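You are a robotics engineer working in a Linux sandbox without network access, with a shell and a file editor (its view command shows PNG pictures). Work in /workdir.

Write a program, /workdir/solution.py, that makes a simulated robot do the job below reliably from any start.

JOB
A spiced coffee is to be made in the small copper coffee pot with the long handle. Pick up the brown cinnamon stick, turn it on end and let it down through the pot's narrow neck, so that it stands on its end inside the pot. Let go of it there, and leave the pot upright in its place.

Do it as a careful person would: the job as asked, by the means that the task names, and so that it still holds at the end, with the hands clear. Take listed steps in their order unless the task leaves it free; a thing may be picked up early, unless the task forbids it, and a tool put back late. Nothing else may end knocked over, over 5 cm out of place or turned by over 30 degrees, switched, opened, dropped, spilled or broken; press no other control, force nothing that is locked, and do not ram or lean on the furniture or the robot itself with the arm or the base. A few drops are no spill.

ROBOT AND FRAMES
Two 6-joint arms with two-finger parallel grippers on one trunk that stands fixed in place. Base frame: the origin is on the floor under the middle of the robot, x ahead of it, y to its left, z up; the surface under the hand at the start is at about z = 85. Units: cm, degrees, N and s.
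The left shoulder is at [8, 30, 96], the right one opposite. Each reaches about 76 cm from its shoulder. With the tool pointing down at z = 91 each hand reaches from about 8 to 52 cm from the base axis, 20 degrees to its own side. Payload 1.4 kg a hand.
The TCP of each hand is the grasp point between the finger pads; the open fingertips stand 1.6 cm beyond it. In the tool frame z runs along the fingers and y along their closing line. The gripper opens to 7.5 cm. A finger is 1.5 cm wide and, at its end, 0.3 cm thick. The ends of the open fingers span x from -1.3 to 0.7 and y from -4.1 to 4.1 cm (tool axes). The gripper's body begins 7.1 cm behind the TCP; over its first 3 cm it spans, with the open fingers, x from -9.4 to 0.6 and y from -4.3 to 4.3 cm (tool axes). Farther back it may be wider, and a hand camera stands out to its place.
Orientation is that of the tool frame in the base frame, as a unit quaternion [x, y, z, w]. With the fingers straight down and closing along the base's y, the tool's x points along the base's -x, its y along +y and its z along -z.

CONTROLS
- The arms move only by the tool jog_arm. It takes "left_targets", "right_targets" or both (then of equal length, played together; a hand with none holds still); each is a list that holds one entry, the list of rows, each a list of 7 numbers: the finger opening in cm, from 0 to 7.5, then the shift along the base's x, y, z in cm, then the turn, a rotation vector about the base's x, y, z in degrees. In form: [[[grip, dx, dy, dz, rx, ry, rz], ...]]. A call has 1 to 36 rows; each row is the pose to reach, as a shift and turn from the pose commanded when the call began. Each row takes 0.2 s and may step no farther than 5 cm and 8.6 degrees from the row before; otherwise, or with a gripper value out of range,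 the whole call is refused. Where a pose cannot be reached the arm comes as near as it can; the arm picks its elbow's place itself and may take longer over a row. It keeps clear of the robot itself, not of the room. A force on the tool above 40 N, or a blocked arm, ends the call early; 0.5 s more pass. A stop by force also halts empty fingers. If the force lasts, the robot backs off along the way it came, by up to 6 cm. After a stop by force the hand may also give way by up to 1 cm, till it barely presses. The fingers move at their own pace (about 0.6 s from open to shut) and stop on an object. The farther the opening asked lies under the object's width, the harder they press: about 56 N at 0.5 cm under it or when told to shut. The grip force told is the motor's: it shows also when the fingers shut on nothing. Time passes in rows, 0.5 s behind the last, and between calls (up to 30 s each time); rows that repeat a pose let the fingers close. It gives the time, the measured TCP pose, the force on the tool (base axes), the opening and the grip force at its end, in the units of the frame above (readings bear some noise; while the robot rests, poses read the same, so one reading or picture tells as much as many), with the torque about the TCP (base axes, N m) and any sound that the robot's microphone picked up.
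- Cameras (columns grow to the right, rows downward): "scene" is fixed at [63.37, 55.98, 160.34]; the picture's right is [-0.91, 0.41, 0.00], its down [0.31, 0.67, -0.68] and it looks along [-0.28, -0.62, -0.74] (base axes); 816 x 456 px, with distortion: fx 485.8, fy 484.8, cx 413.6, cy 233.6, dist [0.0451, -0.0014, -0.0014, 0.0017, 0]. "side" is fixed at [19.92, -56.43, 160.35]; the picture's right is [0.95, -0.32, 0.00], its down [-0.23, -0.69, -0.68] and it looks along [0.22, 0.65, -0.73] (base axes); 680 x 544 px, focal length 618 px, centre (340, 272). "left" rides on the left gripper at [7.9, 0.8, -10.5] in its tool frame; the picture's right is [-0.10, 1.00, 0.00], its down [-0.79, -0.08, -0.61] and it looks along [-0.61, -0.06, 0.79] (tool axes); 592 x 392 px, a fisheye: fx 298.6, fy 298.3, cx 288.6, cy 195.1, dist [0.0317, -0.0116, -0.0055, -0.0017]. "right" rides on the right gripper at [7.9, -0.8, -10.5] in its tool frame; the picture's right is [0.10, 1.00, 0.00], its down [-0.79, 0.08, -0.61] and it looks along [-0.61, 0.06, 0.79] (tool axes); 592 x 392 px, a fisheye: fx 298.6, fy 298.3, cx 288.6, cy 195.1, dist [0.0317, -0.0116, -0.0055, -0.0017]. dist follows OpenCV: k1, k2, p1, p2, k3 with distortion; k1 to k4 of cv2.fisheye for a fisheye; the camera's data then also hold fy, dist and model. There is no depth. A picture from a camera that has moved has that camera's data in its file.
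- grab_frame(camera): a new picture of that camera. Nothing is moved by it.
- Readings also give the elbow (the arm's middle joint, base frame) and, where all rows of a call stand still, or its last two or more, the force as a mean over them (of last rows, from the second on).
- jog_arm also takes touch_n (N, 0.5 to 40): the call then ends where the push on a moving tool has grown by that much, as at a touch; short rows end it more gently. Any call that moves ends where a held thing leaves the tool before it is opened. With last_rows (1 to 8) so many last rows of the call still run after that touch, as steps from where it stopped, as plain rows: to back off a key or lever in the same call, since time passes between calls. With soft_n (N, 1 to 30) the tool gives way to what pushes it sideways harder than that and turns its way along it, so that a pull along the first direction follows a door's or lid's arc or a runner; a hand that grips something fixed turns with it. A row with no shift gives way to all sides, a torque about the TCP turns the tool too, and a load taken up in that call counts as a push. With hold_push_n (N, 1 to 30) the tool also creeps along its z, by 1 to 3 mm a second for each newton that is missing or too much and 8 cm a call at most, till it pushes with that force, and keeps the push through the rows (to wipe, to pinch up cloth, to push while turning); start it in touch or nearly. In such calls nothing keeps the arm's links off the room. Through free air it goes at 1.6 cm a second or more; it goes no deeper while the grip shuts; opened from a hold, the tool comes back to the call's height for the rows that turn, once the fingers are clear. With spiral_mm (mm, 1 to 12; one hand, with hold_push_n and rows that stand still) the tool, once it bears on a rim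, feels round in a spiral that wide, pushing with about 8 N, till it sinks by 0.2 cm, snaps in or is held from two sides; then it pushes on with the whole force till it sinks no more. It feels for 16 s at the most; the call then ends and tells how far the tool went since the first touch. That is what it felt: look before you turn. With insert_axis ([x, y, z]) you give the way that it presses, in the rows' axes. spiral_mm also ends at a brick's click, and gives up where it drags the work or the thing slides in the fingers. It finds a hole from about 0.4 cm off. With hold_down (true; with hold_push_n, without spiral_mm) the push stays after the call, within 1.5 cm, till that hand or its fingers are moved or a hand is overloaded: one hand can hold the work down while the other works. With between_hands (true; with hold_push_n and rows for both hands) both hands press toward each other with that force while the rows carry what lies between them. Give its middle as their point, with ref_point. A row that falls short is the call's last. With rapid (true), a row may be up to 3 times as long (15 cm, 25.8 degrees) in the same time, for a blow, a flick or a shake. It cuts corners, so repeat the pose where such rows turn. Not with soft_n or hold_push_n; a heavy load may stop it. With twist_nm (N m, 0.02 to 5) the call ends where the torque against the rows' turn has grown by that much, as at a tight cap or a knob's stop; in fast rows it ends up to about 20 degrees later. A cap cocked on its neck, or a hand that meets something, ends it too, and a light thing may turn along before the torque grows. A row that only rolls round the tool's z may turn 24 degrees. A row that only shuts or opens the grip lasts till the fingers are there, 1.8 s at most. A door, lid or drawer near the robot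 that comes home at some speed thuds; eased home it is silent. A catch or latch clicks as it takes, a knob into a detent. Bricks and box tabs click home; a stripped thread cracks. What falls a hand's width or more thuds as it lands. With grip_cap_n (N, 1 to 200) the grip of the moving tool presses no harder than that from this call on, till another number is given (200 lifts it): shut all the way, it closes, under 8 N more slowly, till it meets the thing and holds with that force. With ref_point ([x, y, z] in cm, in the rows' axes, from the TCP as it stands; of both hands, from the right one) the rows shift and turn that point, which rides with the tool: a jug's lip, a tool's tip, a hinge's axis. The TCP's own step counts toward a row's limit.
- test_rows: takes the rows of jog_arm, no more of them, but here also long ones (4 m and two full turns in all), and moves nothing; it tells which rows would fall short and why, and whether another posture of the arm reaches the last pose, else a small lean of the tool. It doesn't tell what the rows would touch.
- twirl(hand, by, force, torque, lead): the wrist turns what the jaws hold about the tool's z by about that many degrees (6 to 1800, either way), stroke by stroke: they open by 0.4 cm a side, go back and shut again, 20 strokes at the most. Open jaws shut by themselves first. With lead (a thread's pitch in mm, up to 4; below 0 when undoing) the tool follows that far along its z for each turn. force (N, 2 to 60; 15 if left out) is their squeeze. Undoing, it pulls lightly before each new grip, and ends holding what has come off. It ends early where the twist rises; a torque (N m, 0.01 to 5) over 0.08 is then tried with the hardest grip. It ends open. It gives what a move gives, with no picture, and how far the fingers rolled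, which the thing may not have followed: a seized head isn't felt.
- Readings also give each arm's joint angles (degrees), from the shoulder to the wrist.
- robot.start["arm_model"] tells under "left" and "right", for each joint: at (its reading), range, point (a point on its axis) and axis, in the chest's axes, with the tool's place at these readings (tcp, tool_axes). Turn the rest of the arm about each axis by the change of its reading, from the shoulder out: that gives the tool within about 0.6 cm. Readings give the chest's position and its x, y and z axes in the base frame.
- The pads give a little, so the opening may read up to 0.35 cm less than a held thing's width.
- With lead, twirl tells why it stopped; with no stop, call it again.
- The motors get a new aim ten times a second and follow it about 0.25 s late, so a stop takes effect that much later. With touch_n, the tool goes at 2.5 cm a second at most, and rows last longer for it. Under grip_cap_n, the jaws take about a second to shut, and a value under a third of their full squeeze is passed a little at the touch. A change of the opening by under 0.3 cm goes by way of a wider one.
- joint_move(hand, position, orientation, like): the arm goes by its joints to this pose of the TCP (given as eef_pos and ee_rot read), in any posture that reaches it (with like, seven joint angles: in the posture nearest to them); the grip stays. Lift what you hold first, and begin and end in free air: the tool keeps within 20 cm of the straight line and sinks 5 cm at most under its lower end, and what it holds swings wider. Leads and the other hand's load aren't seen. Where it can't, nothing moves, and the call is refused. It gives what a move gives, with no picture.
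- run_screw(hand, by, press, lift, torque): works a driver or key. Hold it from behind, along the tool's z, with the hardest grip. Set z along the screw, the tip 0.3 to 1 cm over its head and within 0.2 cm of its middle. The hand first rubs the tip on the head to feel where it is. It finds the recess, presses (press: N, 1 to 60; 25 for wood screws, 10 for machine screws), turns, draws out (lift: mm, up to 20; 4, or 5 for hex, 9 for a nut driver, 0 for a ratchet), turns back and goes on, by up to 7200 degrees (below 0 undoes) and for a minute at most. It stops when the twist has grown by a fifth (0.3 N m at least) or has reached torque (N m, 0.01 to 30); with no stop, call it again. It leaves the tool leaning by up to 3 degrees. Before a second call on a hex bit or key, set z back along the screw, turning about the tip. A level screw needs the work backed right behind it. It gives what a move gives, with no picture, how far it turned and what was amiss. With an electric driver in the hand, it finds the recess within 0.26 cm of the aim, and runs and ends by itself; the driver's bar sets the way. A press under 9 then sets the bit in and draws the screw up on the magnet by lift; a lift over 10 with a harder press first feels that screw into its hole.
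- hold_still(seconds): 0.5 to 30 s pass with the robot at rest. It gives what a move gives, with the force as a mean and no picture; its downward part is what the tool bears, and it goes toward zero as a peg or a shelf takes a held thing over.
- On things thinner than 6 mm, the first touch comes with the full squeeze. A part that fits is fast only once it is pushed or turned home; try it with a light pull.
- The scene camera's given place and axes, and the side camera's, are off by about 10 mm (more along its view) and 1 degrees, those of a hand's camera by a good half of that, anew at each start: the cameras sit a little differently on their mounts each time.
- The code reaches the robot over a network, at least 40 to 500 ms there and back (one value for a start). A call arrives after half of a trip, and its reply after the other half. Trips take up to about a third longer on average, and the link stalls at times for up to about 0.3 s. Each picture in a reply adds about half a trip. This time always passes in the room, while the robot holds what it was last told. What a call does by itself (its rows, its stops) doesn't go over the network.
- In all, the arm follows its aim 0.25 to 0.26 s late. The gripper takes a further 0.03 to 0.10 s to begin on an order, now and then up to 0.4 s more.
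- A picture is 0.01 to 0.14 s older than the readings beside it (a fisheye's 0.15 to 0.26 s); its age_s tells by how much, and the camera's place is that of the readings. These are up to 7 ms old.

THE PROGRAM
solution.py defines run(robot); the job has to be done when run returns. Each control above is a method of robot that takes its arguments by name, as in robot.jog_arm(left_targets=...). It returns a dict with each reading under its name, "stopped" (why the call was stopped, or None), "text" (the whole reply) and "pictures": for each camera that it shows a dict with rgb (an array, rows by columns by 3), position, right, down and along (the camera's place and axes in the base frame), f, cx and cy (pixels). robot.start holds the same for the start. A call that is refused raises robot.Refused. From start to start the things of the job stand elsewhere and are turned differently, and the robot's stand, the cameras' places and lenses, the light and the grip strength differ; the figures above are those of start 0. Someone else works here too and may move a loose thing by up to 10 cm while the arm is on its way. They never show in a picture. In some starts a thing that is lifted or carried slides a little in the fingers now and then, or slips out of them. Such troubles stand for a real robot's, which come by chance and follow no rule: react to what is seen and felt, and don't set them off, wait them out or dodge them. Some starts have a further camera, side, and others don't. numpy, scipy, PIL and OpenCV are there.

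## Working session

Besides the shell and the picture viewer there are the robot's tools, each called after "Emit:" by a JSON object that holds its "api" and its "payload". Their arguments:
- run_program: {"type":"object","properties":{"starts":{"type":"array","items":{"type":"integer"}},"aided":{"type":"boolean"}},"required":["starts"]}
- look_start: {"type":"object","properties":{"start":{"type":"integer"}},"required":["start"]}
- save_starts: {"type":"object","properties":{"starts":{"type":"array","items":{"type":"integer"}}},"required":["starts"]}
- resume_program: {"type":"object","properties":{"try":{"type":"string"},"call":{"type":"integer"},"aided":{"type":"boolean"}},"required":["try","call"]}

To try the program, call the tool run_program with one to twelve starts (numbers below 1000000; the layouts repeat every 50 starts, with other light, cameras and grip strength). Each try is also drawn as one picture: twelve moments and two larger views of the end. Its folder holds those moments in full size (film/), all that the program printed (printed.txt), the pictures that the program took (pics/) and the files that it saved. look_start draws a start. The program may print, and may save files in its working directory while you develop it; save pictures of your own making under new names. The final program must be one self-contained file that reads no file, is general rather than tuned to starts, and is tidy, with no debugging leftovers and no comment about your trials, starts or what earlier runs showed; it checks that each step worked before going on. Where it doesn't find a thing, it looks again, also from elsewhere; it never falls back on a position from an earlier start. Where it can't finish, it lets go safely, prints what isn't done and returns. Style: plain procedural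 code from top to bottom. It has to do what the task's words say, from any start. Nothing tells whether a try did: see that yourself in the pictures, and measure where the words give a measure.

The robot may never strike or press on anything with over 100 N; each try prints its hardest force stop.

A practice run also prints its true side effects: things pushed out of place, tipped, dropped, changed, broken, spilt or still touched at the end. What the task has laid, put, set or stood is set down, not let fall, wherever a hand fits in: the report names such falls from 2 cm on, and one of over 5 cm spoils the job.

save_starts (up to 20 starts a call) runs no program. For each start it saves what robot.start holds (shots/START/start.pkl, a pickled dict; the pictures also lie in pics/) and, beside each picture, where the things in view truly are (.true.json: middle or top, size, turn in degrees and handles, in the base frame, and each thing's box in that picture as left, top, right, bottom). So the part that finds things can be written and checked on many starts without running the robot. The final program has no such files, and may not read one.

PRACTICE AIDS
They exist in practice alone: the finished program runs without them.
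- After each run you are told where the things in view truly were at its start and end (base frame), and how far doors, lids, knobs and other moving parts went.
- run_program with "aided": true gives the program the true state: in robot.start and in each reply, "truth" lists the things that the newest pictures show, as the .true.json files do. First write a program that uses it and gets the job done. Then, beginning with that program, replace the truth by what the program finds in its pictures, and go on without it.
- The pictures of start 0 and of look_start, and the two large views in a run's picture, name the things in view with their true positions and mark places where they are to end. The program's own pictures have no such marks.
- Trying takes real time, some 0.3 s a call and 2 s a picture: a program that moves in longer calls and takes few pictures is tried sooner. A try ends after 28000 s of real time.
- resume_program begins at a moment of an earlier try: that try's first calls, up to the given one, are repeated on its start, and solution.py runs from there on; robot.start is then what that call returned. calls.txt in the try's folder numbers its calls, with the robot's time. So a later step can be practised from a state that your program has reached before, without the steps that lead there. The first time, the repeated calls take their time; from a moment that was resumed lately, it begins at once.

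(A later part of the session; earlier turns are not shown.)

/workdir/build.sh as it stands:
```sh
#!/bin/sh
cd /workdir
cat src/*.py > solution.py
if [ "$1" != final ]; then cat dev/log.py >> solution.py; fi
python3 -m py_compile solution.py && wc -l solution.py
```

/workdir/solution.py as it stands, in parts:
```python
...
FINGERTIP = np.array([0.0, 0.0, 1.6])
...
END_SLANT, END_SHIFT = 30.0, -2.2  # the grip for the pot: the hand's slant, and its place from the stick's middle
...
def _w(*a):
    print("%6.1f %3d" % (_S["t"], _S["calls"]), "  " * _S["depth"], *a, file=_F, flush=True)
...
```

Emit:
{"api": "run_program", "payload": {"starts": [169,201,203,206,208,211,214,217,220,222,225,228], "aided": true}}

```text
start 169: the program ran to its end; ended at 238 s after 118 calls; force stops 0; side effects: none; picture: runs/018_start169/film.png
truly, at the start (base frame, cm): cinnamon stick middle [46.6, 8.9, 85.6], turned 15.0 degrees; copper coffee pot middle [57.9, -10.7, 90.4], turned 175.0 degrees; crockery cupboard left drawer middle [68.1, -34.7, 72.1], slid to 0.0 (shut 0.0, open 35.9); cutlery chest top drawer middle [67.5, 13.3, 72.0], slid to 0.0 (shut 0.0, open 35.9); coffee cup middle [74.2, -17.0, 87.5], turned -180.0 degrees; brass mortar middle [77.0, 30.0, 89.6], turned -180.0 degrees; wick snuffer middle [76.5, -45.1, 86.2], turned 10.0 degrees; spirit burner middle [78.2, -37.0, 89.7], turned -90.0 degrees; brass pestle middle [79.7, 11.0, 86.7], turned -90.0 degrees
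truly, at the end (base frame, cm): cinnamon stick middle [64.1, -10.8, 89.3], turned -163.0 degrees; copper coffee pot middle [57.9, -10.7, 90.4], turned 175.0 degrees
truly, parts that move: crockery cupboard left drawer slides from 0 (shut) to 359 (open) mm: 0 at the start, 0 to 0 on the way, 0 at the end; cutlery chest top drawer slides from 0 (shut) to 359 (open) mm: 0 at the start, 0 to 0 on the way, 0 at the end; cutlery chest second drawer slides from 0 (shut) to 359 (open) mm: 0 at the start, 0 to 0 on the way, 0 at the end; right balance pan turns from -9 (shut) to 9 (open) degrees: 0 at the start, 0 to 0 on the way, 0 at the end
The cinnamon stick stands in the pot.

start 201: the program ran to its end; ended at 249 s after 117 calls; force stops 0; side effects: none; picture: runs/018_start201/film.png
truly, at the start (base frame, cm): cinnamon stick middle [69.2, 3.7, 85.6], turned -171.0 degrees; copper coffee pot middle [59.6, -23.8, 90.4], turned 161.0 degrees; crockery cupboard left drawer middle [68.1, -34.7, 72.1], slid to 0.0 (shut 0.0, open 35.9); cutlery chest top drawer middle [67.5, 13.3, 72.0], slid to 0.0 (shut 0.0, open 35.9); brass mortar middle [77.0, 30.0, 89.6], turned -180.0 degrees; coffee cup middle [74.2, -17.0, 87.5], turned -180.0 degrees; wick snuffer middle [76.5, -45.1, 86.2], turned 10.0 degrees; spirit burner middle [78.2, -37.0, 89.7], turned -90.0 degrees; brass pestle middle [79.7, 11.0, 86.7], turned -90.0 degrees
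truly, at the end (base frame, cm): cinnamon stick middle [65.6, -25.5, 89.2], turned 2.0 degrees; copper coffee pot middle [59.6, -23.8, 90.4], turned 161.0 degrees
truly, parts that move: crockery cupboard left drawer slides from 0 (shut) to 359 (open) mm: 0 at the start, 0 to 0 on the way, 0 at the end; cutlery chest top drawer slides from 0 (shut) to 359 (open) mm: 0 at the start, 0 to 0 on the way, 0 at the end; balance beam turns from -7 (shut) to 7 (open) degrees: 0 at the start, 0 to 0 on the way, 0 at the end; right balance pan turns from -9 (shut) to 9 (open) degrees: 0 at the start, 0 to 0 on the way, 0 at the end; left balance pan turns from -9 (shut) to 9 (open) degrees: 0 at the start, 0 to 0 on the way, 0 at the end; cutlery chest second drawer slides from 0 (shut) to 359 (open) mm: 0 at the start, 0 to 0 on the way, 0 at the end; press ram slides from 0 (shut) to 93 (open) mm: 0 at the start, 0 to 0 on the way, 0 at the end
The cinnamon stick stands in the pot.

start 203: the program ran to its end; ended at 310 s after 147 calls; force stops 0; side effects: none; picture: runs/018_start203/film.png
truly, at the start (base frame, cm): cinnamon stick middle [53.7, 12.9, 85.6], turned -10.0 degrees; copper coffee pot middle [52.6, -11.0, 90.4], turned 23.0 degrees; wick snuffer middle [71.5, -40.1, 86.2], turned 10.0 degrees; brass mortar middle [72.0, 35.0, 89.6], turned -180.0 degrees; spirit burner middle [73.2, -32.0, 89.7], turned -90.0 degrees; coffee cup middle [69.2, -12.0, 87.5], turned -180.0 degrees; brass pestle middle [74.7, 16.0, 86.7], turned -90.0 degrees; cutlery chest second drawer middle [62.4, 18.3, 56.2], slid to 0.0 (shut 0.0, open 35.9)
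truly, at the end (base frame, cm): cinnamon stick middle [47.1, -19.1, 89.4], turned 135.0 degrees; copper coffee pot middle [52.0, -17.7, 90.4], turned 16.0 degrees
truly, parts that move: cutlery chest second drawer slides from 0 (shut) to 359 (open) mm: 0 at the start, 0 to 0 on the way, 0 at the end; cutlery chest top drawer slides from 0 (shut) to 359 (open) mm: 0 at the start, 0 to 0 on the way, 0 at the end; crockery cupboard left drawer slides from 0 (shut) to 359 (open) mm: 0 at the start, 0 to 0 on the way, 0 at the end; press ram slides from 0 (shut) to 93 (open) mm: 0 at the start, 0 to 0 on the way, 0 at the end; left balance pan turns from -9 (shut) to 9 (open) degrees: 0 at the start, 0 to 0 on the way, 0 at the end
Trouble: the pot has been moved
The cinnamon stick stands in the pot.

start 206: the program ran to its end; ended at 233 s after 118 calls; force stops 0; side effects: none; picture: runs/018_start206/film.png
truly, at the start (base frame, cm): cinnamon stick middle [58.9, 24.8, 85.6], turned -55.0 degrees; copper coffee pot middle [58.6, -19.8, 90.4], turned 116.0 degrees; crockery cupboard left drawer middle [68.1, -34.7, 72.1], slid to 0.0 (shut 0.0, open 35.9); cutlery chest top drawer middle [67.5, 13.3, 72.0], slid to 0.0 (shut 0.0, open 35.9); brass mortar middle [77.0, 30.0, 89.6], turned -180.0 degrees; coffee cup middle [74.2, -17.0, 87.5], turned -180.0 degrees; spirit burner middle [78.2, -37.0, 89.7], turned -90.0 degrees; brass pestle middle [79.7, 11.0, 86.7], turned -90.0 degrees
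truly, at the end (base frame, cm): cinnamon stick middle [61.8, -25.0, 89.2], turned 144.0 degrees; copper coffee pot middle [58.6, -19.8, 90.4], turned 116.0 degrees
truly, parts that move: crockery cupboard left drawer slides from 0 (shut) to 359 (open) mm: 0 at the start, 0 to 0 on the way, 0 at the end; cutlery chest top drawer slides from 0 (shut) to 359 (open) mm: 0 at the start, 0 to 0 on the way, 0 at the end; cracker lever turns from -80 (shut) to 0 (open) degrees: -80 at the start, -80 to -80 on the way, -80 at the end; cutlery chest second drawer slides from 0 (shut) to 359 (open) mm: 0 at the start, 0 to 0 on the way, 0 at the end
The cinnamon stick stands in the pot.

start 208: the program ran to its end; ended at 247 s after 114 calls; force stops 0; side effects: none; picture: runs/018_start208/film.png
truly, at the start (base frame, cm): cinnamon stick middle [48.5, 21.8, 85.6], turned 170.0 degrees; copper coffee pot middle [54.4, 3.9, 90.4], turned 109.0 degrees; brass mortar middle [72.0, 30.0, 89.6], turned -180.0 degrees; coffee cup middle [69.2, -17.0, 87.5], turned -180.0 degrees; wick snuffer middle [71.5, -45.1, 86.2], turned 10.0 degrees; spirit burner middle [73.2, -37.0, 89.7], turned -90.0 degrees; brass pestle middle [74.7, 11.0, 86.7], turned -90.0 degrees; nut cracker middle [73.0, 55.0, 88.4], turned -90.0 degrees; cutlery chest second drawer middle [62.4, 13.3, 56.2], slid to 0.0 (shut 0.0, open 35.9)
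truly, at the end (base frame, cm): cinnamon stick middle [56.5, -2.0, 89.2], turned -51.0 degrees; copper coffee pot middle [54.4, 3.9, 90.4], turned 109.0 degrees
truly, parts that move: cutlery chest second drawer slides from 0 (shut) to 359 (open) mm: 0 at the start, 0 to 0 on the way, 0 at the end; cutlery chest top drawer slides from 0 (shut) to 359 (open) mm: 0 at the start, 0 to 0 on the way, 0 at the end; crockery cupboard left drawer slides from 0 (shut) to 359 (open) mm: 0 at the start, 0 to 0 on the way, 0 at the end; right balance pan turns from -9 (shut) to 9 (open) degrees: 0 at the start, 0 to 0 on the way, 0 at the end; balance beam turns from -7 (shut) to 7 (open) degrees: 0 at the start, 0 to 0 on the way, 0 at the end
The cinnamon stick stands in the pot.

start 211: the program ran to its end; ended at 262 s after 119 calls; force stops 0; side effects: none; picture: runs/018_start211/film.png
truly, at the start (base frame, cm): cinnamon stick middle [60.7, -5.4, 85.6], turned 132.0 degrees; copper coffee pot middle [49.1, -16.7, 90.4], turned 0.0 degrees; coffee cup middle [64.2, -22.0, 87.5], turned -180.0 degrees; brass mortar middle [67.0, 25.0, 89.6], turned -180.0 degrees; spirit burner middle [68.2, -42.0, 89.7], turned -90.0 degrees; wick snuffer middle [66.5, -50.1, 86.2], turned 10.0 degrees; nut cracker middle [68.0, 50.0, 88.4], turned -90.0 degrees; brass pestle middle [69.7, 6.0, 86.7], turned -90.0 degrees; cracker lever middle [68.0, 59.1, 101.8], turned to -80.0 degrees (shut -80.0, open 0.0); saucer middle [83.0, 30.0, 85.8], turned -180.0 degrees; brass weight middle [80.0, 14.0, 86.3], turned -90.0 degrees; garlic clove middle [83.0, 29.9, 86.1], turned 180.0 degrees; garlic clove middle [83.0, 31.7, 86.1], turned 180.0 degrees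; garlic clove middle [83.0, 28.1, 86.1], turned 180.0 degrees
truly, at the end (base frame, cm): cinnamon stick middle [44.1, -16.6, 89.4], turned -115.0 degrees; copper coffee pot middle [48.9, -16.6, 90.4], turned 1.0 degrees; coffee cup middle [64.2, -22.0, 87.5], turned -180.0 degrees; brass mortar middle [67.0, 25.0, 89.6], turned -180.0 degrees
truly, parts that move: cracker lever turns from -80 (shut) to 0 (open) degrees: -80 at the start, -80 to -80 on the way, -80 at the end; left balance pan turns from -9 (shut) to 9 (open) degrees: 0 at the start, 0 to 0 on the way, 0 at the end; right balance pan turns from -9 (shut) to 9 (open) degrees: 0 at the start, 0 to 0 on the way, 0 at the end; balance beam turns from -7 (shut) to 7 (open) degrees: 0 at the start, 0 to 0 on the way, 0 at the end; cutlery chest second drawer slides from 0 (shut) to 359 (open) mm: 0 at the start, 0 to 0 on the way, 0 at the end
The cinnamon stick stands in the pot.

start 214: the program ran to its end; ended at 214 s after 110 calls; force stops 0; side effects: none; picture: runs/018_start214/film.png
truly, at the start (base frame, cm): cinnamon stick middle [56.9, 12.9, 85.6], turned 109.0 degrees; copper coffee pot middle [43.9, -19.1, 90.4], turned 173.0 degrees; coffee cup middle [64.2, -22.0, 87.5], turned -180.0 degrees; brass mortar middle [67.0, 25.0, 89.6], turned -180.0 degrees; spirit burner middle [68.2, -42.0, 89.7], turned -90.0 degrees; wick snuffer middle [66.5, -50.1, 86.2], turned 10.0 degrees; nut cracker middle [68.0, 50.0, 88.4], turned -90.0 degrees; brass pestle middle [69.7, 6.0, 86.7], turned -90.0 degrees; cracker lever middle [68.0, 59.1, 101.8], turned to -80.0 degrees (shut -80.0, open 0.0); saucer middle [83.0, 30.0, 85.8], turned -180.0 degrees; garlic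 clove middle [83.0, 29.9, 86.1], turned 180.0 degrees; garlic clove middle [83.0, 31.7, 86.1], turned 180.0 degrees; garlic clove middle [83.0, 28.1, 86.1], turned 180.0 degrees; brass weight middle [80.0, 14.0, 86.3], turned -90.0 degrees
truly, at the end (base frame, cm): cinnamon stick middle [50.0, -19.1, 89.2], turned -159.0 degrees; copper coffee pot middle [43.9, -19.1, 90.4], turned 173.0 degrees; coffee cup middle [64.2, -22.0, 87.5], turned -180.0 degrees; brass mortar middle [67.0, 25.0, 89.6], turned -180.0 degrees
truly, parts that move: cracker lever turns from -80 (shut) to 0 (open) degrees: -80 at the start, -80 to -80 on the way, -80 at the end; left balance pan turns from -9 (shut) to 9 (open) degrees: 0 at the start, 0 to 0 on the way, 0 at the end; right balance pan turns from -9 (shut) to 9 (open) degrees: 0 at the start, 0 to 0 on the way, 0 at the end; balance beam turns from -7 (shut) to 7 (open) degrees: 0 at the start, 0 to 0 on the way, 0 at the end; cutlery chest second drawer slides from 0 (shut) to 359 (open) mm: 0 at the start, 0 to 0 on the way, 0 at the end
The cinnamon stick stands in the pot.

start 217: the program ran to its end; ended at 215 s after 113 calls; force stops 0; side effects: none; picture: runs/018_start217/film.png
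truly, at the start (base frame, cm): cinnamon stick middle [54.4, 21.0, 85.6], turned 16.0 degrees; copper coffee pot middle [53.5, -13.4, 90.4], turned -178.0 degrees; wick snuffer middle [71.5, -40.1, 86.2], turned 10.0 degrees; brass mortar middle [72.0, 35.0, 89.6], turned -180.0 degrees; spirit burner middle [73.2, -32.0, 89.7], turned -90.0 degrees; coffee cup middle [69.2, -12.0, 87.5], turned -180.0 degrees; brass pestle middle [74.7, 16.0, 86.7], turned -90.0 degrees; cutlery chest second drawer middle [62.4, 18.3, 56.2], slid to 0.0 (shut 0.0, open 35.9)
truly, at the end (base frame, cm): cinnamon stick middle [59.6, -12.7, 89.2], turned -157.0 degrees; copper coffee pot middle [53.5, -13.4, 90.4], turned -178.0 degrees
truly, parts that move: cutlery chest second drawer slides from 0 (shut) to 359 (open) mm: 0 at the start, 0 to 0 on the way, 0 at the end; cutlery chest top drawer slides from 0 (shut) to 359 (open) mm: 0 at the start, 0 to 0 on the way, 0 at the end; left balance pan turns from -9 (shut) to 9 (open) degrees: 0 at the start, 0 to 0 on the way, 0 at the end; crockery cupboard left drawer slides from 0 (shut) to 359 (open) mm: 0 at the start, 0 to 0 on the way, 0 at the end; right balance pan turns from -9 (shut) to 9 (open) degrees: 0 at the start, 0 to 0 on the way, 0 at the end
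The cinnamon stick stands in the pot.

start 220: the program ran to its end; ended at 232 s after 122 calls; force stops 0; side effects: none; picture: runs/018_start220/film.png
truly, at the start (base frame, cm): cinnamon stick middle [48.7, -5.9, 85.6], turned 75.0 degrees; copper coffee pot middle [60.9, -9.4, 90.4], turned 158.0 degrees; coffee cup middle [69.2, -22.0, 87.5], turned -180.0 degrees; brass mortar middle [72.0, 25.0, 89.6], turned -180.0 degrees; spirit burner middle [73.2, -42.0, 89.7], turned -90.0 degrees; wick snuffer middle [71.5, -50.1, 86.2], turned 10.0 degrees; nut cracker middle [73.0, 50.0, 88.4], turned -90.0 degrees; brass pestle middle [74.7, 6.0, 86.7], turned -90.0 degrees; vegetable cupboard right drawer middle [63.1, 56.3, 61.6], slid to 0.0 (shut 0.0, open 35.9)
truly, at the end (base frame, cm): cinnamon stick middle [66.7, -11.8, 89.3], turned 154.0 degrees; copper coffee pot middle [60.9, -9.4, 90.4], turned 158.0 degrees
truly, parts that move: vegetable cupboard right drawer slides from 0 (shut) to 359 (open) mm: 0 at the start, 0 to 0 on the way, 0 at the end; cracker lever turns from -80 (shut) to 0 (open) degrees: -80 at the start, -80 to -80 on the way, -80 at the end; cutlery chest top drawer slides from 0 (shut) to 359 (open) mm: 0 at the start, 0 to 0 on the way, 0 at the end; crockery cupboard left drawer slides from 0 (shut) to 359 (open) mm: 0 at the start, 0 to 0 on the way, 0 at the end; cutlery chest second drawer slides from 0 (shut) to 359 (open) mm: 0 at the start, 0 to 0 on the way, 0 at the end; right balance pan turns from -9 (shut) to 9 (open) degrees: 0 at the start, 0 to 0 on the way, 0 at the end; balance beam turns from -7 (shut) to 7 (open) degrees: 0 at the start, 0 to 0 on the way, 0 at the end; left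 balance pan turns from -9 (shut) to 9 (open) degrees: 0 at the start, 0 to 0 on the way, 0 at the end
The cinnamon stick stands in the pot.

start 222: the program ran to its end; ended at 246 s after 112 calls; force stops 0; side effects: none; picture: runs/018_start222/film.png
truly, at the start (base frame, cm): cinnamon stick middle [54.4, 23.5, 85.6], turned -173.0 degrees; copper coffee pot middle [51.0, -7.5, 90.4], turned -68.0 degrees; crockery cupboard left drawer middle [68.1, -34.7, 72.1], slid to 0.0 (shut 0.0, open 35.9); cutlery chest top drawer middle [67.5, 13.3, 72.0], slid to 0.0 (shut 0.0, open 35.9); brass mortar middle [77.0, 30.0, 89.6], turned -180.0 degrees; coffee cup middle [74.2, -17.0, 87.5], turned -180.0 degrees; wick snuffer middle [76.5, -45.1, 86.2], turned 10.0 degrees; spirit burner middle [78.2, -37.0, 89.7], turned -90.0 degrees; brass pestle middle [79.7, 11.0, 86.7], turned -90.0 degrees
truly, at the end (base frame, cm): cinnamon stick middle [48.9, -3.1, 89.4], turned 139.0 degrees; copper coffee pot middle [51.0, -7.6, 90.4], turned -67.0 degrees
truly, parts that move: crockery cupboard left drawer slides from 0 (shut) to 359 (open) mm: 0 at the start, 0 to 0 on the way, 0 at the end; cutlery chest top drawer slides from 0 (shut) to 359 (open) mm: 0 at the start, 0 to 0 on the way, 0 at the end; cutlery chest second drawer slides from 0 (shut) to 359 (open) mm: 0 at the start, 0 to 0 on the way, 0 at the end
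The cinnamon stick stands in the pot.

start 225: the program ran to its end; ended at 265 s after 123 calls; force stops 0; side effects: none; picture: runs/018_start225/film.png
truly, at the start (base frame, cm): cinnamon stick middle [61.9, 6.5, 85.6], turned 126.0 degrees; copper coffee pot middle [58.9, -15.3, 90.4], turned -108.0 degrees; crockery cupboard left drawer middle [78.1, -39.7, 72.1], slid to 0.0 (shut 0.0, open 35.9)
truly, at the end (base frame, cm): cinnamon stick middle [61.0, -9.4, 89.3], turned 66.0 degrees; copper coffee pot middle [58.9, -15.3, 90.4], turned -108.0 degrees
truly, parts that move: crockery cupboard left drawer slides from 0 (shut) to 359 (open) mm: 0 at the start, 0 to 0 on the way, 0 at the end; cutlery chest top drawer slides from 0 (shut) to 359 (open) mm: 0 at the start, 0 to 0 on the way, 0 at the end; cutlery chest second drawer slides from 0 (shut) to 359 (open) mm: 0 at the start, 0 to 0 on the way, 0 at the end
The cinnamon stick stands in the pot.

start 228: the program ran to its end; ended at 239 s after 115 calls; force stops 0; side effects: none; picture: runs/018_start228/film.png
truly, at the start (base frame, cm): cinnamon stick middle [60.9, 1.4, 85.6], turned 52.0 degrees; copper coffee pot middle [41.1, -15.9, 90.4], turned 17.0 degrees; coffee cup middle [64.2, -22.0, 87.5], turned -180.0 degrees; brass mortar middle [67.0, 25.0, 89.6], turned -180.0 degrees; spirit burner middle [68.2, -42.0, 89.7], turned -90.0 degrees; wick snuffer middle [66.5, -50.1, 86.2], turned 10.0 degrees; nut cracker middle [68.0, 50.0, 88.4], turned -90.0 degrees; brass pestle middle [69.7, 6.0, 86.7], turned -90.0 degrees; vegetable cupboard right drawer middle [58.1, 56.3, 61.6], slid to 0.0 (shut 0.0, open 35.9); cracker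 lever middle [68.0, 59.1, 101.8], turned to -80.0 degrees (shut -80.0, open 0.0); cutlery chest second drawer middle [57.4, 8.3, 56.2], slid to 0.0 (shut 0.0, open 35.9); saucer middle [83.0, 30.0, 85.8], turned -180.0 degrees; brass weight middle [80.0, 14.0, 86.3], turned -90.0 degrees; garlic clove middle [83.0, 29.9, 86.1], turned 180.0 degrees; garlic clove middle [83.0, 31.7, 86.1], turned 180.0 degrees; garlic clove middle [83.0, 28.1, 86.1], turned 180.0 degrees
truly, at the end (base frame, cm): cinnamon stick middle [37.2, -17.2, 89.3], turned 171.0 degrees; copper coffee pot middle [41.0, -15.9, 90.4], turned 16.0 degrees; coffee cup middle [64.2, -22.0, 87.5], turned -180.0 degrees; brass mortar middle [67.0, 25.0, 89.6], turned -180.0 degrees
truly, parts that move: vegetable cupboard right drawer slides from 0 (shut) to 359 (open) mm: 0 at the start, 0 to 0 on the way, 0 at the end; cracker lever turns from -80 (shut) to 0 (open) degrees: -80 at the start, -80 to -80 on the way, -80 at the end; cutlery chest second drawer slides from 0 (shut) to 359 (open) mm: 0 at the start, 0 to 0 on the way, 0 at the end; left balance pan turns from -9 (shut) to 9 (open) degrees: 0 at the start, 0 to 0 on the way, 0 at the end; right balance pan turns from -9 (shut) to 9 (open) degrees: 0 at the start, 0 to 0 on the way, 0 at the end; balance beam turns from -7 (shut) to 7 (open) degrees: 0 at the start, 0 to 0 on the way, 0 at the end; cutlery chest top drawer slides from 0 (shut) to 359 (open) mm: 0 at the start, 0 to 0 on the way, 0 at the end; crockery cupboard left drawer slides from 0 (shut) to 359 (open) mm: 0 at the start, 0 to 0 on the way, 0 at the end
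The cinnamon stick stands in the pot.
```

```bash
cd /workdir && python3 dev/sum.py 018
```

```text
018_start169 238.4s Lrelay r[0, 0] s-15 c[0, 3] | REND r[2] s30 c[3] | o | REL z89.4 off0.6 lean8 | o => z89.3 lean16
018_start201 248.7s Lrelay r[18, 0] s-45 c[9, 4] | REND r[0] s30 c[3] | o | REL z89.4 off0.5 lean4 | o => z89.2 lean7
018_start203 309.6s Lrelay r[0, 0] s-22 c[0, 4] | REND r[0] s30 c[3] | [69] POT [-0.5 -6.7  0. ] tilt 0 | [74]  approach ('the pot has been moved') | REND r[0] s30 c[3] | o | REL z89.4 off0.1 lean0 | o => z89.4 lean0
018_start206 232.8s Lrelay r[-2, 0] s-22 c[0, 5] | REND r[0] s30 c[4] | o | REL z89.6 off0.6 lean9 | o => z89.2 lean17
018_start208 246.4s Lrelay r[0, 0] s0 c[0, 3] | LEND r[0] s30 c[3] | o | REL z89.4 off0.6 lean9 | o => z89.2 lean17
018_start211 261.9s Lrelay r[-2, 0] s-45 c[2, 4] | REND r[0] s30 c[3] | o | REL z89.5 off0.4 lean0 | o => z89.4 lean0
018_start214 213.9s Lrelay r[-4, 0] s-22 c[1, 3] | REND r[0] s30 c[3] | o | REL z89.4 off0.5 lean8 | o => z89.2 lean16
018_start217 215.3s Lrelay r[0, 0] s-15 c[0, 4] | REND r[0] s30 c[3] | o | REL z89.4 off0.5 lean8 | o => z89.2 lean17
018_start220 232.0s Rrelay r[10, 0] s-45 c[5, 4] | REND r[0] s30 c[3] | o | REL z89.4 off0.7 lean4 | o => z89.3 lean10
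018_start222 245.9s Lrelay r[0, 0] s-15 c[0, 4] | LEND r[0] s30 c[4] | o | REL z89.5 off0.1 lean1 | o => z89.4 lean0
018_start225 264.4s Lrelay r[0, 0] s-45 c[2, 8] | REND r[6] s30 c[4] | o | REL z89.5 off0.7 lean8 | o => z89.3 lean13
018_start228 238.6s Rrelay r[2, 0] s-45 c[4, 4] | REND r[0] s30 c[3] | o | REL z89.4 off0.4 lean0 | o => z89.3 lean12
```

View /workdir/runs/018_start203/film.png

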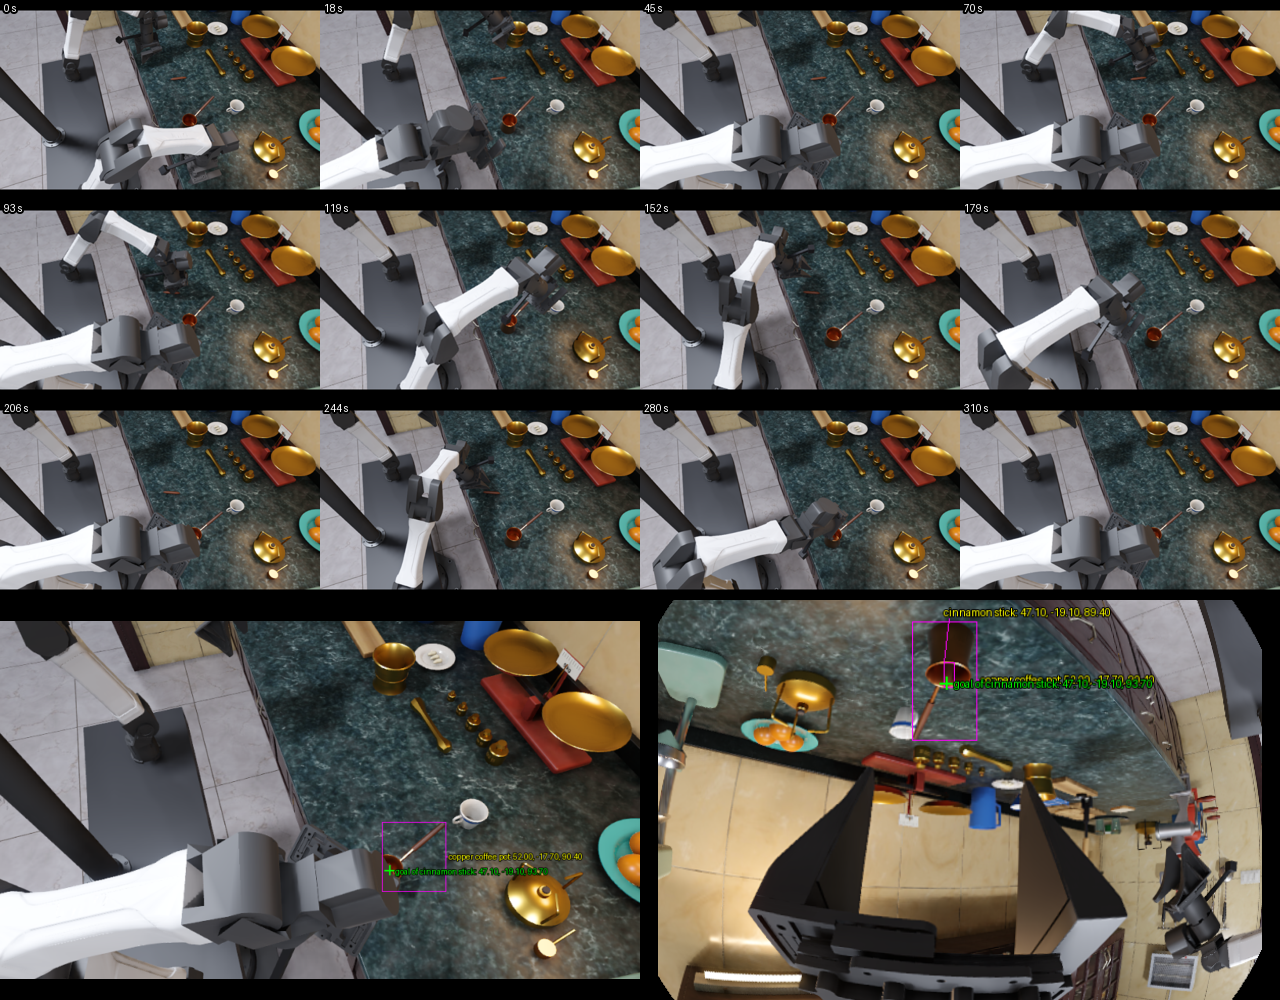

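```bash
cd /workdir && ./build.sh && cat >> solution.py <<'E'

# ---- forced-failure test
_left = {"n": None}
_sink0, _sight0, _pick0 = sink, sight_stick, pick_up
def _mode(rig):
    if _left["n"] is None:
        _left["n"] = int(abs(rig["robot"].start["pictures"]["scene"]["position"][0]) * 100) % 3
        _left["k"] = 1
        _w("INJECT mode", _left["n"])
    return _left["n"]
def sink(rig, hand, position, axes, point=FINGERTIP):
    if _mode(rig) == 0 and point is not FINGERTIP and _left["k"] > 0:
        _left["k"] -= 1
        return 5.0
    return _sink0(rig, hand, position, axes, point)
def sight_stick(rig, hand, pic):
    return _mode(rig) != 1 and _sight0(rig, hand, pic)
def pick_up(rig, grip):
    if _mode(rig) == 2 and grip["slant"] == END_SLANT and _left["k"] > -1:
        _left["k"] -= 1
        grip = dict(grip, position=grip["position"] + [0, 0, 1.6])
    return _pick0(rig, grip)
E
```

```text
1266 solution.py
```

Emit:
{"api": "run_program", "payload": {"starts": [252,254,257,259,260,262,266,269,271], "aided": true}}

```text
start 252: the program ran to its end; ended at 582 s after 255 calls; force stops 0; side effects: none; picture: runs/019_start252/film.png
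truly, at the start (base frame, cm): cinnamon stick middle [44.1, 16.7, 85.6], turned -24.0 degrees; copper coffee pot middle [50.4, -18.7, 90.4], turned -39.0 degrees; wick snuffer middle [71.5, -40.1, 86.2], turned 10.0 degrees; brass mortar middle [72.0, 35.0, 89.6], turned -180.0 degrees; spirit burner middle [73.2, -32.0, 89.7], turned -90.0 degrees; coffee cup middle [69.2, -12.0, 87.5], turned -180.0 degrees; brass pestle middle [74.7, 16.0, 86.7], turned -90.0 degrees; cutlery chest second drawer middle [62.4, 18.3, 56.2], slid to 0.0 (shut 0.0, open 35.9); nut cracker middle [73.0, 60.0, 88.4], turned -90.0 degrees
truly, at the end (base frame, cm): cinnamon stick middle [47.6, -15.6, 89.2], turned 173.0 degrees; copper coffee pot middle [50.3, -18.7, 90.4], turned -40.0 degrees
truly, parts that move: cutlery chest second drawer slides from 0 (shut) to 359 (open) mm: 0 at the start, 0 to 0 on the way, 0 at the end; cutlery chest top drawer slides from 0 (shut) to 359 (open) mm: 0 at the start, 0 to 0 on the way, 0 at the end; crockery cupboard left drawer slides from 0 (shut) to 359 (open) mm: 0 at the start, 0 to 0 on the way, 0 at the end; left balance pan turns from -9 (shut) to 9 (open) degrees: 0 at the start, 0 to 0 on the way, 0 at the end; press ram slides from 0 (shut) to 93 (open) mm: 0 at the start, 0 to 0 on the way, 0 at the end
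Trouble: the fingers did not get hold of the stick
Trouble: the fingers did not get hold of the stick
The cinnamon stick stands in the pot.

start 254: the program ran to its end; ended at 673 s after 306 calls; force stops 0; side effects: none; picture: runs/019_start254/film.png
truly, at the start (base frame, cm): cinnamon stick middle [66.5, 4.6, 85.6], turned -140.0 degrees; copper coffee pot middle [60.2, -24.0, 90.4], turned -72.0 degrees; crockery cupboard left drawer middle [68.1, -34.7, 72.1], slid to 0.0 (shut 0.0, open 35.9); cutlery chest top drawer middle [67.5, 13.3, 72.0], slid to 0.0 (shut 0.0, open 35.9); coffee cup middle [74.2, -17.0, 87.5], turned -180.0 degrees; brass mortar middle [77.0, 30.0, 89.6], turned -180.0 degrees; wick snuffer middle [76.5, -45.1, 86.2], turned 10.0 degrees; spirit burner middle [78.2, -37.0, 89.7], turned -90.0 degrees; brass pestle middle [79.7, 11.0, 86.7], turned -90.0 degrees
truly, at the end (base frame, cm): cinnamon stick middle [58.9, -13.7, 89.3], turned -40.0 degrees; copper coffee pot middle [59.6, -17.8, 90.4], turned -72.0 degrees
truly, parts that move: crockery cupboard left drawer slides from 0 (shut) to 359 (open) mm: 0 at the start, 0 to 0 on the way, 0 at the end; cutlery chest top drawer slides from 0 (shut) to 359 (open) mm: 0 at the start, 0 to 0 on the way, 0 at the end; balance beam turns from -7 (shut) to 7 (open) degrees: 0 at the start, 0 to 0 on the way, 0 at the end; right balance pan turns from -9 (shut) to 9 (open) degrees: 0 at the start, 0 to 0 on the way, 0 at the end; left balance pan turns from -9 (shut) to 9 (open) degrees: 0 at the start, 0 to 0 on the way, 0 at the end; cutlery chest second drawer slides from 0 (shut) to 359 (open) mm: 0 at the start, 0 to 0 on the way, 0 at the end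; cracker lever turns from -80 (shut) to 0 (open) degrees: -80 at the start, -80 to -80 on the way, -80 at the end; press ram slides from 0 (shut) to 93 (open) mm: 0 at the start, 0 to 0 on the way, 0 at the end
Trouble: the fingers did not get hold of the stick
Trouble: the fingers did not get hold of the stick
The cinnamon stick stands in the pot.

start 257: the program ran to its end; ended at 614 s after 253 calls; force stops 0; side effects: none; picture: runs/019_start257/film.png
truly, at the start (base frame, cm): cinnamon stick middle [56.7, 17.2, 85.6], turned 147.0 degrees; copper coffee pot middle [59.7, -18.5, 90.4], turned -79.0 degrees; crockery cupboard left drawer middle [68.1, -39.7, 72.1], slid to 0.0 (shut 0.0, open 35.9); coffee cup middle [74.2, -22.0, 87.5], turned -180.0 degrees; brass mortar middle [77.0, 25.0, 89.6], turned -180.0 degrees; cutlery chest top drawer middle [67.5, 8.3, 72.0], slid to 0.0 (shut 0.0, open 35.9); spirit burner middle [78.2, -42.0, 89.7], turned -90.0 degrees; wick snuffer middle [76.5, -50.1, 86.2], turned 10.0 degrees; nut cracker middle [78.0, 50.0, 88.4], turned -90.0 degrees
truly, at the end (base frame, cm): cinnamon stick middle [51.8, -17.6, 89.3], turned 58.0 degrees; copper coffee pot middle [51.1, -23.7, 90.4], turned -91.0 degrees
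truly, parts that move: crockery cupboard left drawer slides from 0 (shut) to 359 (open) mm: 0 at the start, 0 to 0 on the way, 0 at the end; cutlery chest top drawer slides from 0 (shut) to 359 (open) mm: 0 at the start, 0 to 0 on the way, 0 at the end; cutlery chest second drawer slides from 0 (shut) to 359 (open) mm: 0 at the start, 0 to 0 on the way, 0 at the end; cracker lever turns from -80 (shut) to 0 (open) degrees: -80 at the start, -80 to -80 on the way, -80 at the end
Trouble: the fingers did not get hold of the stick
Trouble: the fingers did not get hold of the stick
The cinnamon stick stands in the pot.

start 259: the program ran to its end; ended at 643 s after 255 calls; force stops 0; side effects: none; picture: runs/019_start259/film.png
truly, at the start (base frame, cm): cinnamon stick middle [57.0, 8.5, 85.6], turned -142.0 degrees; copper coffee pot middle [55.8, -19.9, 90.4], turned -113.0 degrees; brass mortar middle [72.0, 30.0, 89.6], turned -180.0 degrees; coffee cup middle [69.2, -17.0, 87.5], turned -180.0 degrees; wick snuffer middle [71.5, -45.1, 86.2], turned 10.0 degrees; spirit burner middle [73.2, -37.0, 89.7], turned -90.0 degrees; brass pestle middle [74.7, 11.0, 86.7], turned -90.0 degrees; nut cracker middle [73.0, 55.0, 88.4], turned -90.0 degrees; cutlery chest second drawer middle [62.4, 13.3, 56.2], slid to 0.0 (shut 0.0, open 35.9)
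truly, at the end (base frame, cm): cinnamon stick middle [58.4, -14.2, 89.3], turned 44.0 degrees; copper coffee pot middle [55.8, -19.9, 90.4], turned -113.0 degrees
truly, parts that move: cutlery chest second drawer slides from 0 (shut) to 359 (open) mm: 0 at the start, 0 to 0 on the way, 0 at the end; crockery cupboard left drawer slides from 0 (shut) to 359 (open) mm: 0 at the start, 0 to 0 on the way, 0 at the end; cutlery chest top drawer slides from 0 (shut) to 359 (open) mm: 0 at the start, 0 to 0 on the way, 0 at the end; balance beam turns from -7 (shut) to 7 (open) degrees: 0 at the start, 0 to 0 on the way, 0 at the end; press ram slides from 0 (shut) to 93 (open) mm: 0 at the start, 0 to 0 on the way, 0 at the end; right balance pan turns from -9 (shut) to 9 (open) degrees: 0 at the start, 0 to 0 on the way, 0 at the end; cracker lever turns from -80 (shut) to 0 (open) degrees: -80 at the start, -80 to -80 on the way, -80 at the end; left balance pan turns from -9 (shut) to 9 (open) degrees: 0 at the start, 0 to 0 on the way, 0 at the end
Trouble: the fingers did not get hold of the stick
Trouble: the fingers did not get hold of the stick
The cinnamon stick stands in the pot.

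start 260: the program ran to its end; ended at 246 s after 125 calls; force stops 0; side effects: none; picture: runs/019_start260/film.png
truly, at the start (base frame, cm): cinnamon stick middle [66.1, 13.4, 85.6], turned -88.0 degrees; copper coffee pot middle [55.4, -23.1, 90.4], turned -3.0 degrees; brass mortar middle [72.0, 30.0, 89.6], turned -180.0 degrees; coffee cup middle [69.2, -17.0, 87.5], turned -180.0 degrees; wick snuffer middle [71.5, -45.1, 86.2], turned 10.0 degrees; spirit burner middle [73.2, -37.0, 89.7], turned -90.0 degrees; brass pestle middle [74.7, 11.0, 86.7], turned -90.0 degrees; nut cracker middle [73.0, 55.0, 88.4], turned -90.0 degrees; cutlery chest second drawer middle [62.4, 13.3, 56.2], slid to 0.0 (shut 0.0, open 35.9)
truly, at the end (base frame, cm): cinnamon stick middle [51.4, -23.0, 89.3], turned -29.0 degrees; copper coffee pot middle [55.4, -23.0, 90.4], turned -3.0 degrees
truly, parts that move: cutlery chest second drawer slides from 0 (shut) to 359 (open) mm: 0 at the start, 0 to 0 on the way, 0 at the end; crockery cupboard left drawer slides from 0 (shut) to 359 (open) mm: 0 at the start, 0 to 0 on the way, 0 at the end; cutlery chest top drawer slides from 0 (shut) to 359 (open) mm: 0 at the start, 0 to 0 on the way, 0 at the end; left balance pan turns from -9 (shut) to 9 (open) degrees: 0 at the start, 0 to 0 on the way, 0 at the end; balance beam turns from -7 (shut) to 7 (open) degrees: 0 at the start, 0 to 0 on the way, 0 at the end
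The cinnamon stick stands in the pot.

start 262: the program ran to its end; ended at 249 s after 122 calls; force stops 0; side effects: none; picture: runs/019_start262/film.png
truly, at the start (base frame, cm): cinnamon stick middle [66.7, 2.1, 85.6], turned -41.0 degrees; copper coffee pot middle [55.3, -23.9, 90.4], turned 38.0 degrees; coffee cup middle [69.2, -22.0, 87.5], turned -180.0 degrees; brass mortar middle [72.0, 25.0, 89.6], turned -180.0 degrees; spirit burner middle [73.2, -42.0, 89.7], turned -90.0 degrees; wick snuffer middle [71.5, -50.1, 86.2], turned 10.0 degrees; nut cracker middle [73.0, 50.0, 88.4], turned -90.0 degrees; brass pestle middle [74.7, 6.0, 86.7], turned -90.0 degrees; vegetable cupboard right drawer middle [63.1, 56.3, 61.6], slid to 0.0 (shut 0.0, open 35.9)
truly, at the end (base frame, cm): cinnamon stick middle [51.6, -26.9, 89.4], turned 130.0 degrees; copper coffee pot middle [55.3, -23.9, 90.4], turned 38.0 degrees
truly, parts that move: vegetable cupboard right drawer slides from 0 (shut) to 359 (open) mm: 0 at the start, 0 to 0 on the way, 0 at the end; cracker lever turns from -80 (shut) to 0 (open) degrees: -80 at the start, -80 to -80 on the way, -80 at the end; cutlery chest top drawer slides from 0 (shut) to 359 (open) mm: 0 at the start, 0 to 0 on the way, 0 at the end; crockery cupboard left drawer slides from 0 (shut) to 359 (open) mm: 0 at the start, 0 to 0 on the way, 0 at the end; balance beam turns from -7 (shut) to 7 (open) degrees: 0 at the start, 0 to 0 on the way, 0 at the end; left balance pan turns from -9 (shut) to 9 (open) degrees: 0 at the start, 0 to 0 on the way, 0 at the end; cutlery chest second drawer slides from 0 (shut) to 359 (open) mm: 0 at the start, 0 to 0 on the way, 0 at the end; right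 balance pan turns from -9 (shut) to 9 (open) degrees: 0 at the start, 0 to 0 on the way, 0 at the end
The cinnamon stick stands in the pot.

start 266: the program ran to its end; ended at 613 s after 257 calls; force stops 0; side effects: none; picture: runs/019_start266/film.png
truly, at the start (base frame, cm): cinnamon stick middle [46.8, 11.2, 85.6], turned 176.0 degrees; copper coffee pot middle [56.9, -23.3, 90.4], turned -13.0 degrees; crockery cupboard left drawer middle [68.1, -39.7, 72.1], slid to 0.0 (shut 0.0, open 35.9); coffee cup middle [74.2, -22.0, 87.5], turned -180.0 degrees; brass mortar middle [77.0, 25.0, 89.6], turned -180.0 degrees; cutlery chest top drawer middle [67.5, 8.3, 72.0], slid to 0.0 (shut 0.0, open 35.9); spirit burner middle [78.2, -42.0, 89.7], turned -90.0 degrees; wick snuffer middle [76.5, -50.1, 86.2], turned 10.0 degrees; nut cracker middle [78.0, 50.0, 88.4], turned -90.0 degrees
truly, at the end (base frame, cm): cinnamon stick middle [59.3, -28.4, 89.4], turned 136.0 degrees; copper coffee pot middle [64.2, -29.5, 90.4], turned -13.0 degrees
truly, parts that move: crockery cupboard left drawer slides from 0 (shut) to 359 (open) mm: 0 at the start, 0 to 0 on the way, 0 at the end; cutlery chest top drawer slides from 0 (shut) to 359 (open) mm: 0 at the start, 0 to 0 on the way, 0 at the end; cutlery chest second drawer slides from 0 (shut) to 359 (open) mm: 0 at the start, 0 to 0 on the way, 0 at the end; cracker lever turns from -80 (shut) to 0 (open) degrees: -80 at the start, -80 to -80 on the way, -80 at the end
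Trouble: the fingers did not get hold of the stick
Trouble: the fingers did not get hold of the stick
The cinnamon stick stands in the pot.

start 269: the program ran to its end; ended at 452 s after 192 calls; force stops 0; side effects: none; picture: runs/019_start269/film.png
truly, at the start (base frame, cm): cinnamon stick middle [46.6, 8.9, 85.6], turned 15.0 degrees; copper coffee pot middle [57.9, -10.7, 90.4], turned 175.0 degrees; crockery cupboard left drawer middle [68.1, -34.7, 72.1], slid to 0.0 (shut 0.0, open 35.9); cutlery chest top drawer middle [67.5, 13.3, 72.0], slid to 0.0 (shut 0.0, open 35.9); coffee cup middle [74.2, -17.0, 87.5], turned -180.0 degrees; brass mortar middle [77.0, 30.0, 89.6], turned -180.0 degrees; wick snuffer middle [76.5, -45.1, 86.2], turned 10.0 degrees; spirit burner middle [78.2, -37.0, 89.7], turned -90.0 degrees; brass pestle middle [79.7, 11.0, 86.7], turned -90.0 degrees
truly, at the end (base frame, cm): cinnamon stick middle [63.9, -10.5, 89.2], turned -160.0 degrees; copper coffee pot middle [57.9, -10.7, 90.4], turned 175.0 degrees
truly, parts that move: crockery cupboard left drawer slides from 0 (shut) to 359 (open) mm: 0 at the start, 0 to 0 on the way, 0 at the end; cutlery chest top drawer slides from 0 (shut) to 359 (open) mm: 0 at the start, 0 to 0 on the way, 0 at the end; cutlery chest second drawer slides from 0 (shut) to 359 (open) mm: 0 at the start, 0 to 0 on the way, 0 at the end; right balance pan turns from -9 (shut) to 9 (open) degrees: 0 at the start, 0 to 0 on the way, 0 at the end; balance beam turns from -7 (shut) to 7 (open) degrees: 0 at the start, 0 to 0 on the way, 0 at the end; press ram slides from 0 (shut) to 93 (open) mm: 0 at the start, 0 to 0 on the way, 0 at the end; cracker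 lever turns from -80 (shut) to 0 (open) degrees: -80 at the start, -80 to -80 on the way, -80 at the end
Trouble: the stick did not reach the pot's floor
The cinnamon stick stands in the pot.

start 271: the program ran to its end; ended at 456 s after 185 calls; force stops 0; side effects: none; picture: runs/019_start271/film.png
truly, at the start (base frame, cm): cinnamon stick middle [62.8, 12.2, 85.6], turned 162.0 degrees; copper coffee pot middle [62.1, -2.9, 90.4], turned 110.0 degrees
truly, at the end (base frame, cm): cinnamon stick middle [63.7, -7.9, 89.4], turned 63.0 degrees; copper coffee pot middle [61.9, -3.1, 90.4], turned 112.0 degrees
truly, parts that move: cutlery chest top drawer slides from 0 (shut) to 359 (open) mm: 0 at the start, 0 to 0 on the way, 0 at the end; cutlery chest second drawer slides from 0 (shut) to 359 (open) mm: 0 at the start, 0 to 0 on the way, 0 at the end; crockery cupboard left drawer slides from 0 (shut) to 359 (open) mm: 0 at the start, 0 to 0 on the way, 0 at the end
Trouble: the stick did not reach the pot's floor
The cinnamon stick stands in the pot.
```

```bash
cd /workdir && python3 dev/sum.py 019
```

```text
019_start252 582.1s Lrelay r[0, 0] s0 c[0, 3] |  36  INJECT mode 2 | LEND r[0] s30 c[3] | [84]  pick_up ('the fingers did not get hold of the stick') | Lrelay r[0, 0] s0 c[0, 3] | LEND r[0] s30 c[3] | [180]  pick_up ('the fingers did not get hold of the stick') | LEND r[-16] s30 c[7] | o | REL z89.5 off0.2 lean1 | o => z89.2 lean4
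019_start254 673.0s Rrelay r[16, 0] s-45 c[12, 6] |  36  INJECT mode 2 | REND r[0] s30 c[7] | [86]  pick_up ('the fingers did not get hold of the stick') | [88] POT [-0.5  6.1  0. ] tilt 0 | Lrelay r[0, 0] s-30 c[1, 6] | REND r[2] s30 c[6] | [181]  pick_up ('the fingers did not get hold of the stick') | Lrelay r[0, 0] s-22 c[1, 6] | REND r[0] s30 c[6] | o | REL z89.4 off0.2 lean1 | o => z89.3 lean16
019_start257 614.1s Lrelay r[0, 0] s-22 c[0, 6] |  36  INJECT mode 2 | REND r[0] s30 c[5] | [85]  pick_up ('the fingers did not get hold of the stick') | [87] POT [-8.6 -5.2  0. ] tilt 0 | REND r[16] s30 c[8] | [128]  pick_up ('the fingers did not get hold of the stick') | Rrelay r[4, 0] s15 c[0, 5] | REND r[0] s30 c[4] | o | REL z89.4 off0.8 lean8 | o => z89.3 lean13
019_start259 643.1s Lrelay r[2, 0] s-38 c[1, 4] |  36  INJECT mode 2 | REND r[2] s30 c[3] | [84]  pick_up ('the fingers did not get hold of the stick') | Lrelay r[0, 0] s-15 c[0, 4] | REND r[0] s30 c[3] | [180]  pick_up ('the fingers did not get hold of the stick') | REND r[16] s30 c[7] | o | REL z89.4 off0.7 lean7 | o => z89.3 lean13
019_start260 245.5s Lrelay r[26, 0] s0 c[12, 5] |  36  INJECT mode 1 | REND r[0] s30 c[3] | oo | REL z89.4 off0.6 lean2 | o => z89.3 lean11
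019_start262 249.0s Lrelay r[-6, 0] s-45 c[4, 4] |  36  INJECT mode 1 | REND r[2] s30 c[4] | oo | REL z89.4 off0.3 lean1 | o => z89.4 lean0
019_start266 612.7s Lrelay r[0, 0] s-15 c[0, 4] |  36  INJECT mode 2 | REND r[2] s30 c[3] | [85]  pick_up ('the fingers did not get hold of the stick') | [97] POT [ 7.3 -6.2  0. ] tilt 0 | Lrelay r[0, 0] s-15 c[0, 3] | REND r[0] s30 c[3] | [181]  pick_up ('the fingers did not get hold of the stick') | REND r[-16] s30 c[8] | o | REL z89.4 off0.1 lean0 | o => z89.4 lean0
019_start269 452.0s Lrelay r[0, 0] s-15 c[0, 3] |  36  INJECT mode 0 | REND r[2] s30 c[3] | o | [107]  stand_in_pot ("the stick did not reach the pot's floor") | REND r[2] s30 c[4] | o | REL z89.5 off0.7 lean8 | o => z89.2 lean16
019_start271 455.5s Lrelay r[4, 0] s-38 c[1, 14] |  36  INJECT mode 0 | LEND r[0] s30 c[12] | o | [101]  stand_in_pot ("the stick did not reach the pot's floor") | LEND r[0] s30 c[13] | o | REL z89.7 off0.1 lean0 | o => z89.4 lean0
```

```bash
cd /workdir && for s in 254:88 257:87 266:97; do n=${s%:*}; c=${s#*:}; echo == $n; awk -v c=$c '$2>=c-2 && $2<=c' runs/019_start$n/dbg.txt | grep -E "jog|TRUE" | cut -c1-170; done
```

```text
== 254
 175.9  86    jog right 5 [0. 0. 0. 0. 0. 0. 0.] -> [51.96, 1.14, 87.84] F [-2.2, -2.9, 0.5] w 0.0 34.9 q [  45.5   56.8   53.    60.   115.8 -111.5] 
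 177.7  87    jog right 5 [1.9 0.  0.  0.  0.  0.  0. ] -> [51.96, 1.13, 87.83] F [-2.2, -2.3, 0.8] w 1.89 0.0 q [  45.5   56.8   53.    60.   115.8 -111.5] 
 185.4  88      TRUE copper coffee pot {'centre': [59.7, -17.9, 90.4], 'size': [16.6, 6.4, 10.7], 'yaw': -71.0, 'tilt': 0}
 185.4  88      jog right 36 [   1.9     2.95  -16.77   17.1    78.96   -4.24 -118.99] -> [55.07, -15.69, 103.5] F [-0.6, 0.0, -2.2] w 1.89 0.0 q [16.  34.5 51.  59.4 88.
== 257
 189.1  85    jog right 5 [0. 0. 0. 0. 0. 0. 0.] -> [46.8, 4.52, 88.12] F [1.3, 0.5, 1.3] w 0.0 27.9 q [  53.2   57.9   51.4   65.4  119.8 -100.1] 
 191.1  86    jog right 5 [1.9 0.  0.  0.  0.  0.  0. ] -> [46.75, 4.47, 88.08] F [-0.2, -1.8, 0.9] w 1.9 0.1 q [  53.3   57.9   51.4   65.6  119.8 -100.1] 
 199.0  87      TRUE copper coffee pot {'centre': [51.1, -23.7, 90.4], 'size': [16.6, 6.4, 10.7], 'yaw': -91.0, 'tilt': 0}
 199.0  87      jog right 36 [   1.9     7.56  -19.14   17.25   82.54   -7.24 -111.71] -> [54.23, -14.5, 104.19] F [2.0, 0.6, -1.5] w 1.9 0.1 q [18.1 30.9 55.9 56.2 90.  
== 266
 214.6  95      jog right 17 [  7.5   24.     4.     0.     7.33 -27.35  29.4 ] -> [59.84, -26.16, 103.17] F [-5.9, 0.5, -2.2] w 7.5 0.0 q [  0.4  41.6  41.4  60.9  71.9 
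 219.8  97      TRUE copper coffee pot {'centre': [64.2, -29.5, 90.4], 'size': [16.6, 6.4, 10.7], 'yaw': -13.0, 'tilt': 0}
 219.8  97      jog right 20 [  7.5  -29.     6.    -0.   -13.44  21.09   4.92] -> [31.26, -20.06, 102.84] F [2.5, 0.7, 0.6] w 7.5 0.1 q [ 21.3  -3.5  96.2  72.5  86.2 -1
```

```bash
cd /workdir && ./build.sh final && python3 - <<'E'
import ast,re,collections
s=open('/workdir/solution.py').read(); t=ast.parse(s)
names=collections.Counter(n.id for n in ast.walk(t) if isinstance(n,ast.Name) and isinstance(n.ctx,ast.Load))
for n in t.body:
    if isinstance(n,ast.FunctionDef):
        if not names[n.name]: print('unused fn',n.name)
        loads={x.id for x in ast.walk(n) if isinstance(x,ast.Name) and isinstance(x.ctx,ast.Load)}
        st={x.id for x in ast.walk(n) if isinstance(x,ast.Name) and isinstance(x.ctx,ast.Store)}|{a.arg for a in n.args.args}
        if st-loads-{'_'}: print('unused var',n.name,st-loads-{'_'})
    if isinstance(n,ast.Assign):
        for x in ast.walk(n.targets[0]):
            if isinstance(x,ast.Name) and not names[x.id]: print('unused const',x.id)
print([l for l in s.splitlines() if re.search(r'open\(|truth|pickle|print\(|INJECT|TODO',l)])
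print(repr(s[-120:]))
E
md5sum solution.py; cp solution.py dev/final_v1.py
```

```text
1164 solution.py
unused fn run
['            print("Trouble:", trouble)', '    print("The cinnamon stick stands in the pot." if done else "Not done: the stick is not seen standing in the pot.")', '        print("Not done: the hands are not parked, as", trouble)']
')\n    except (RuntimeError, robot.Refused) as trouble:\n        print("Not done: the hands are not parked, as", trouble)\n'
22d622772524ac1bde2188c7dac4d3fc  solution.py
```

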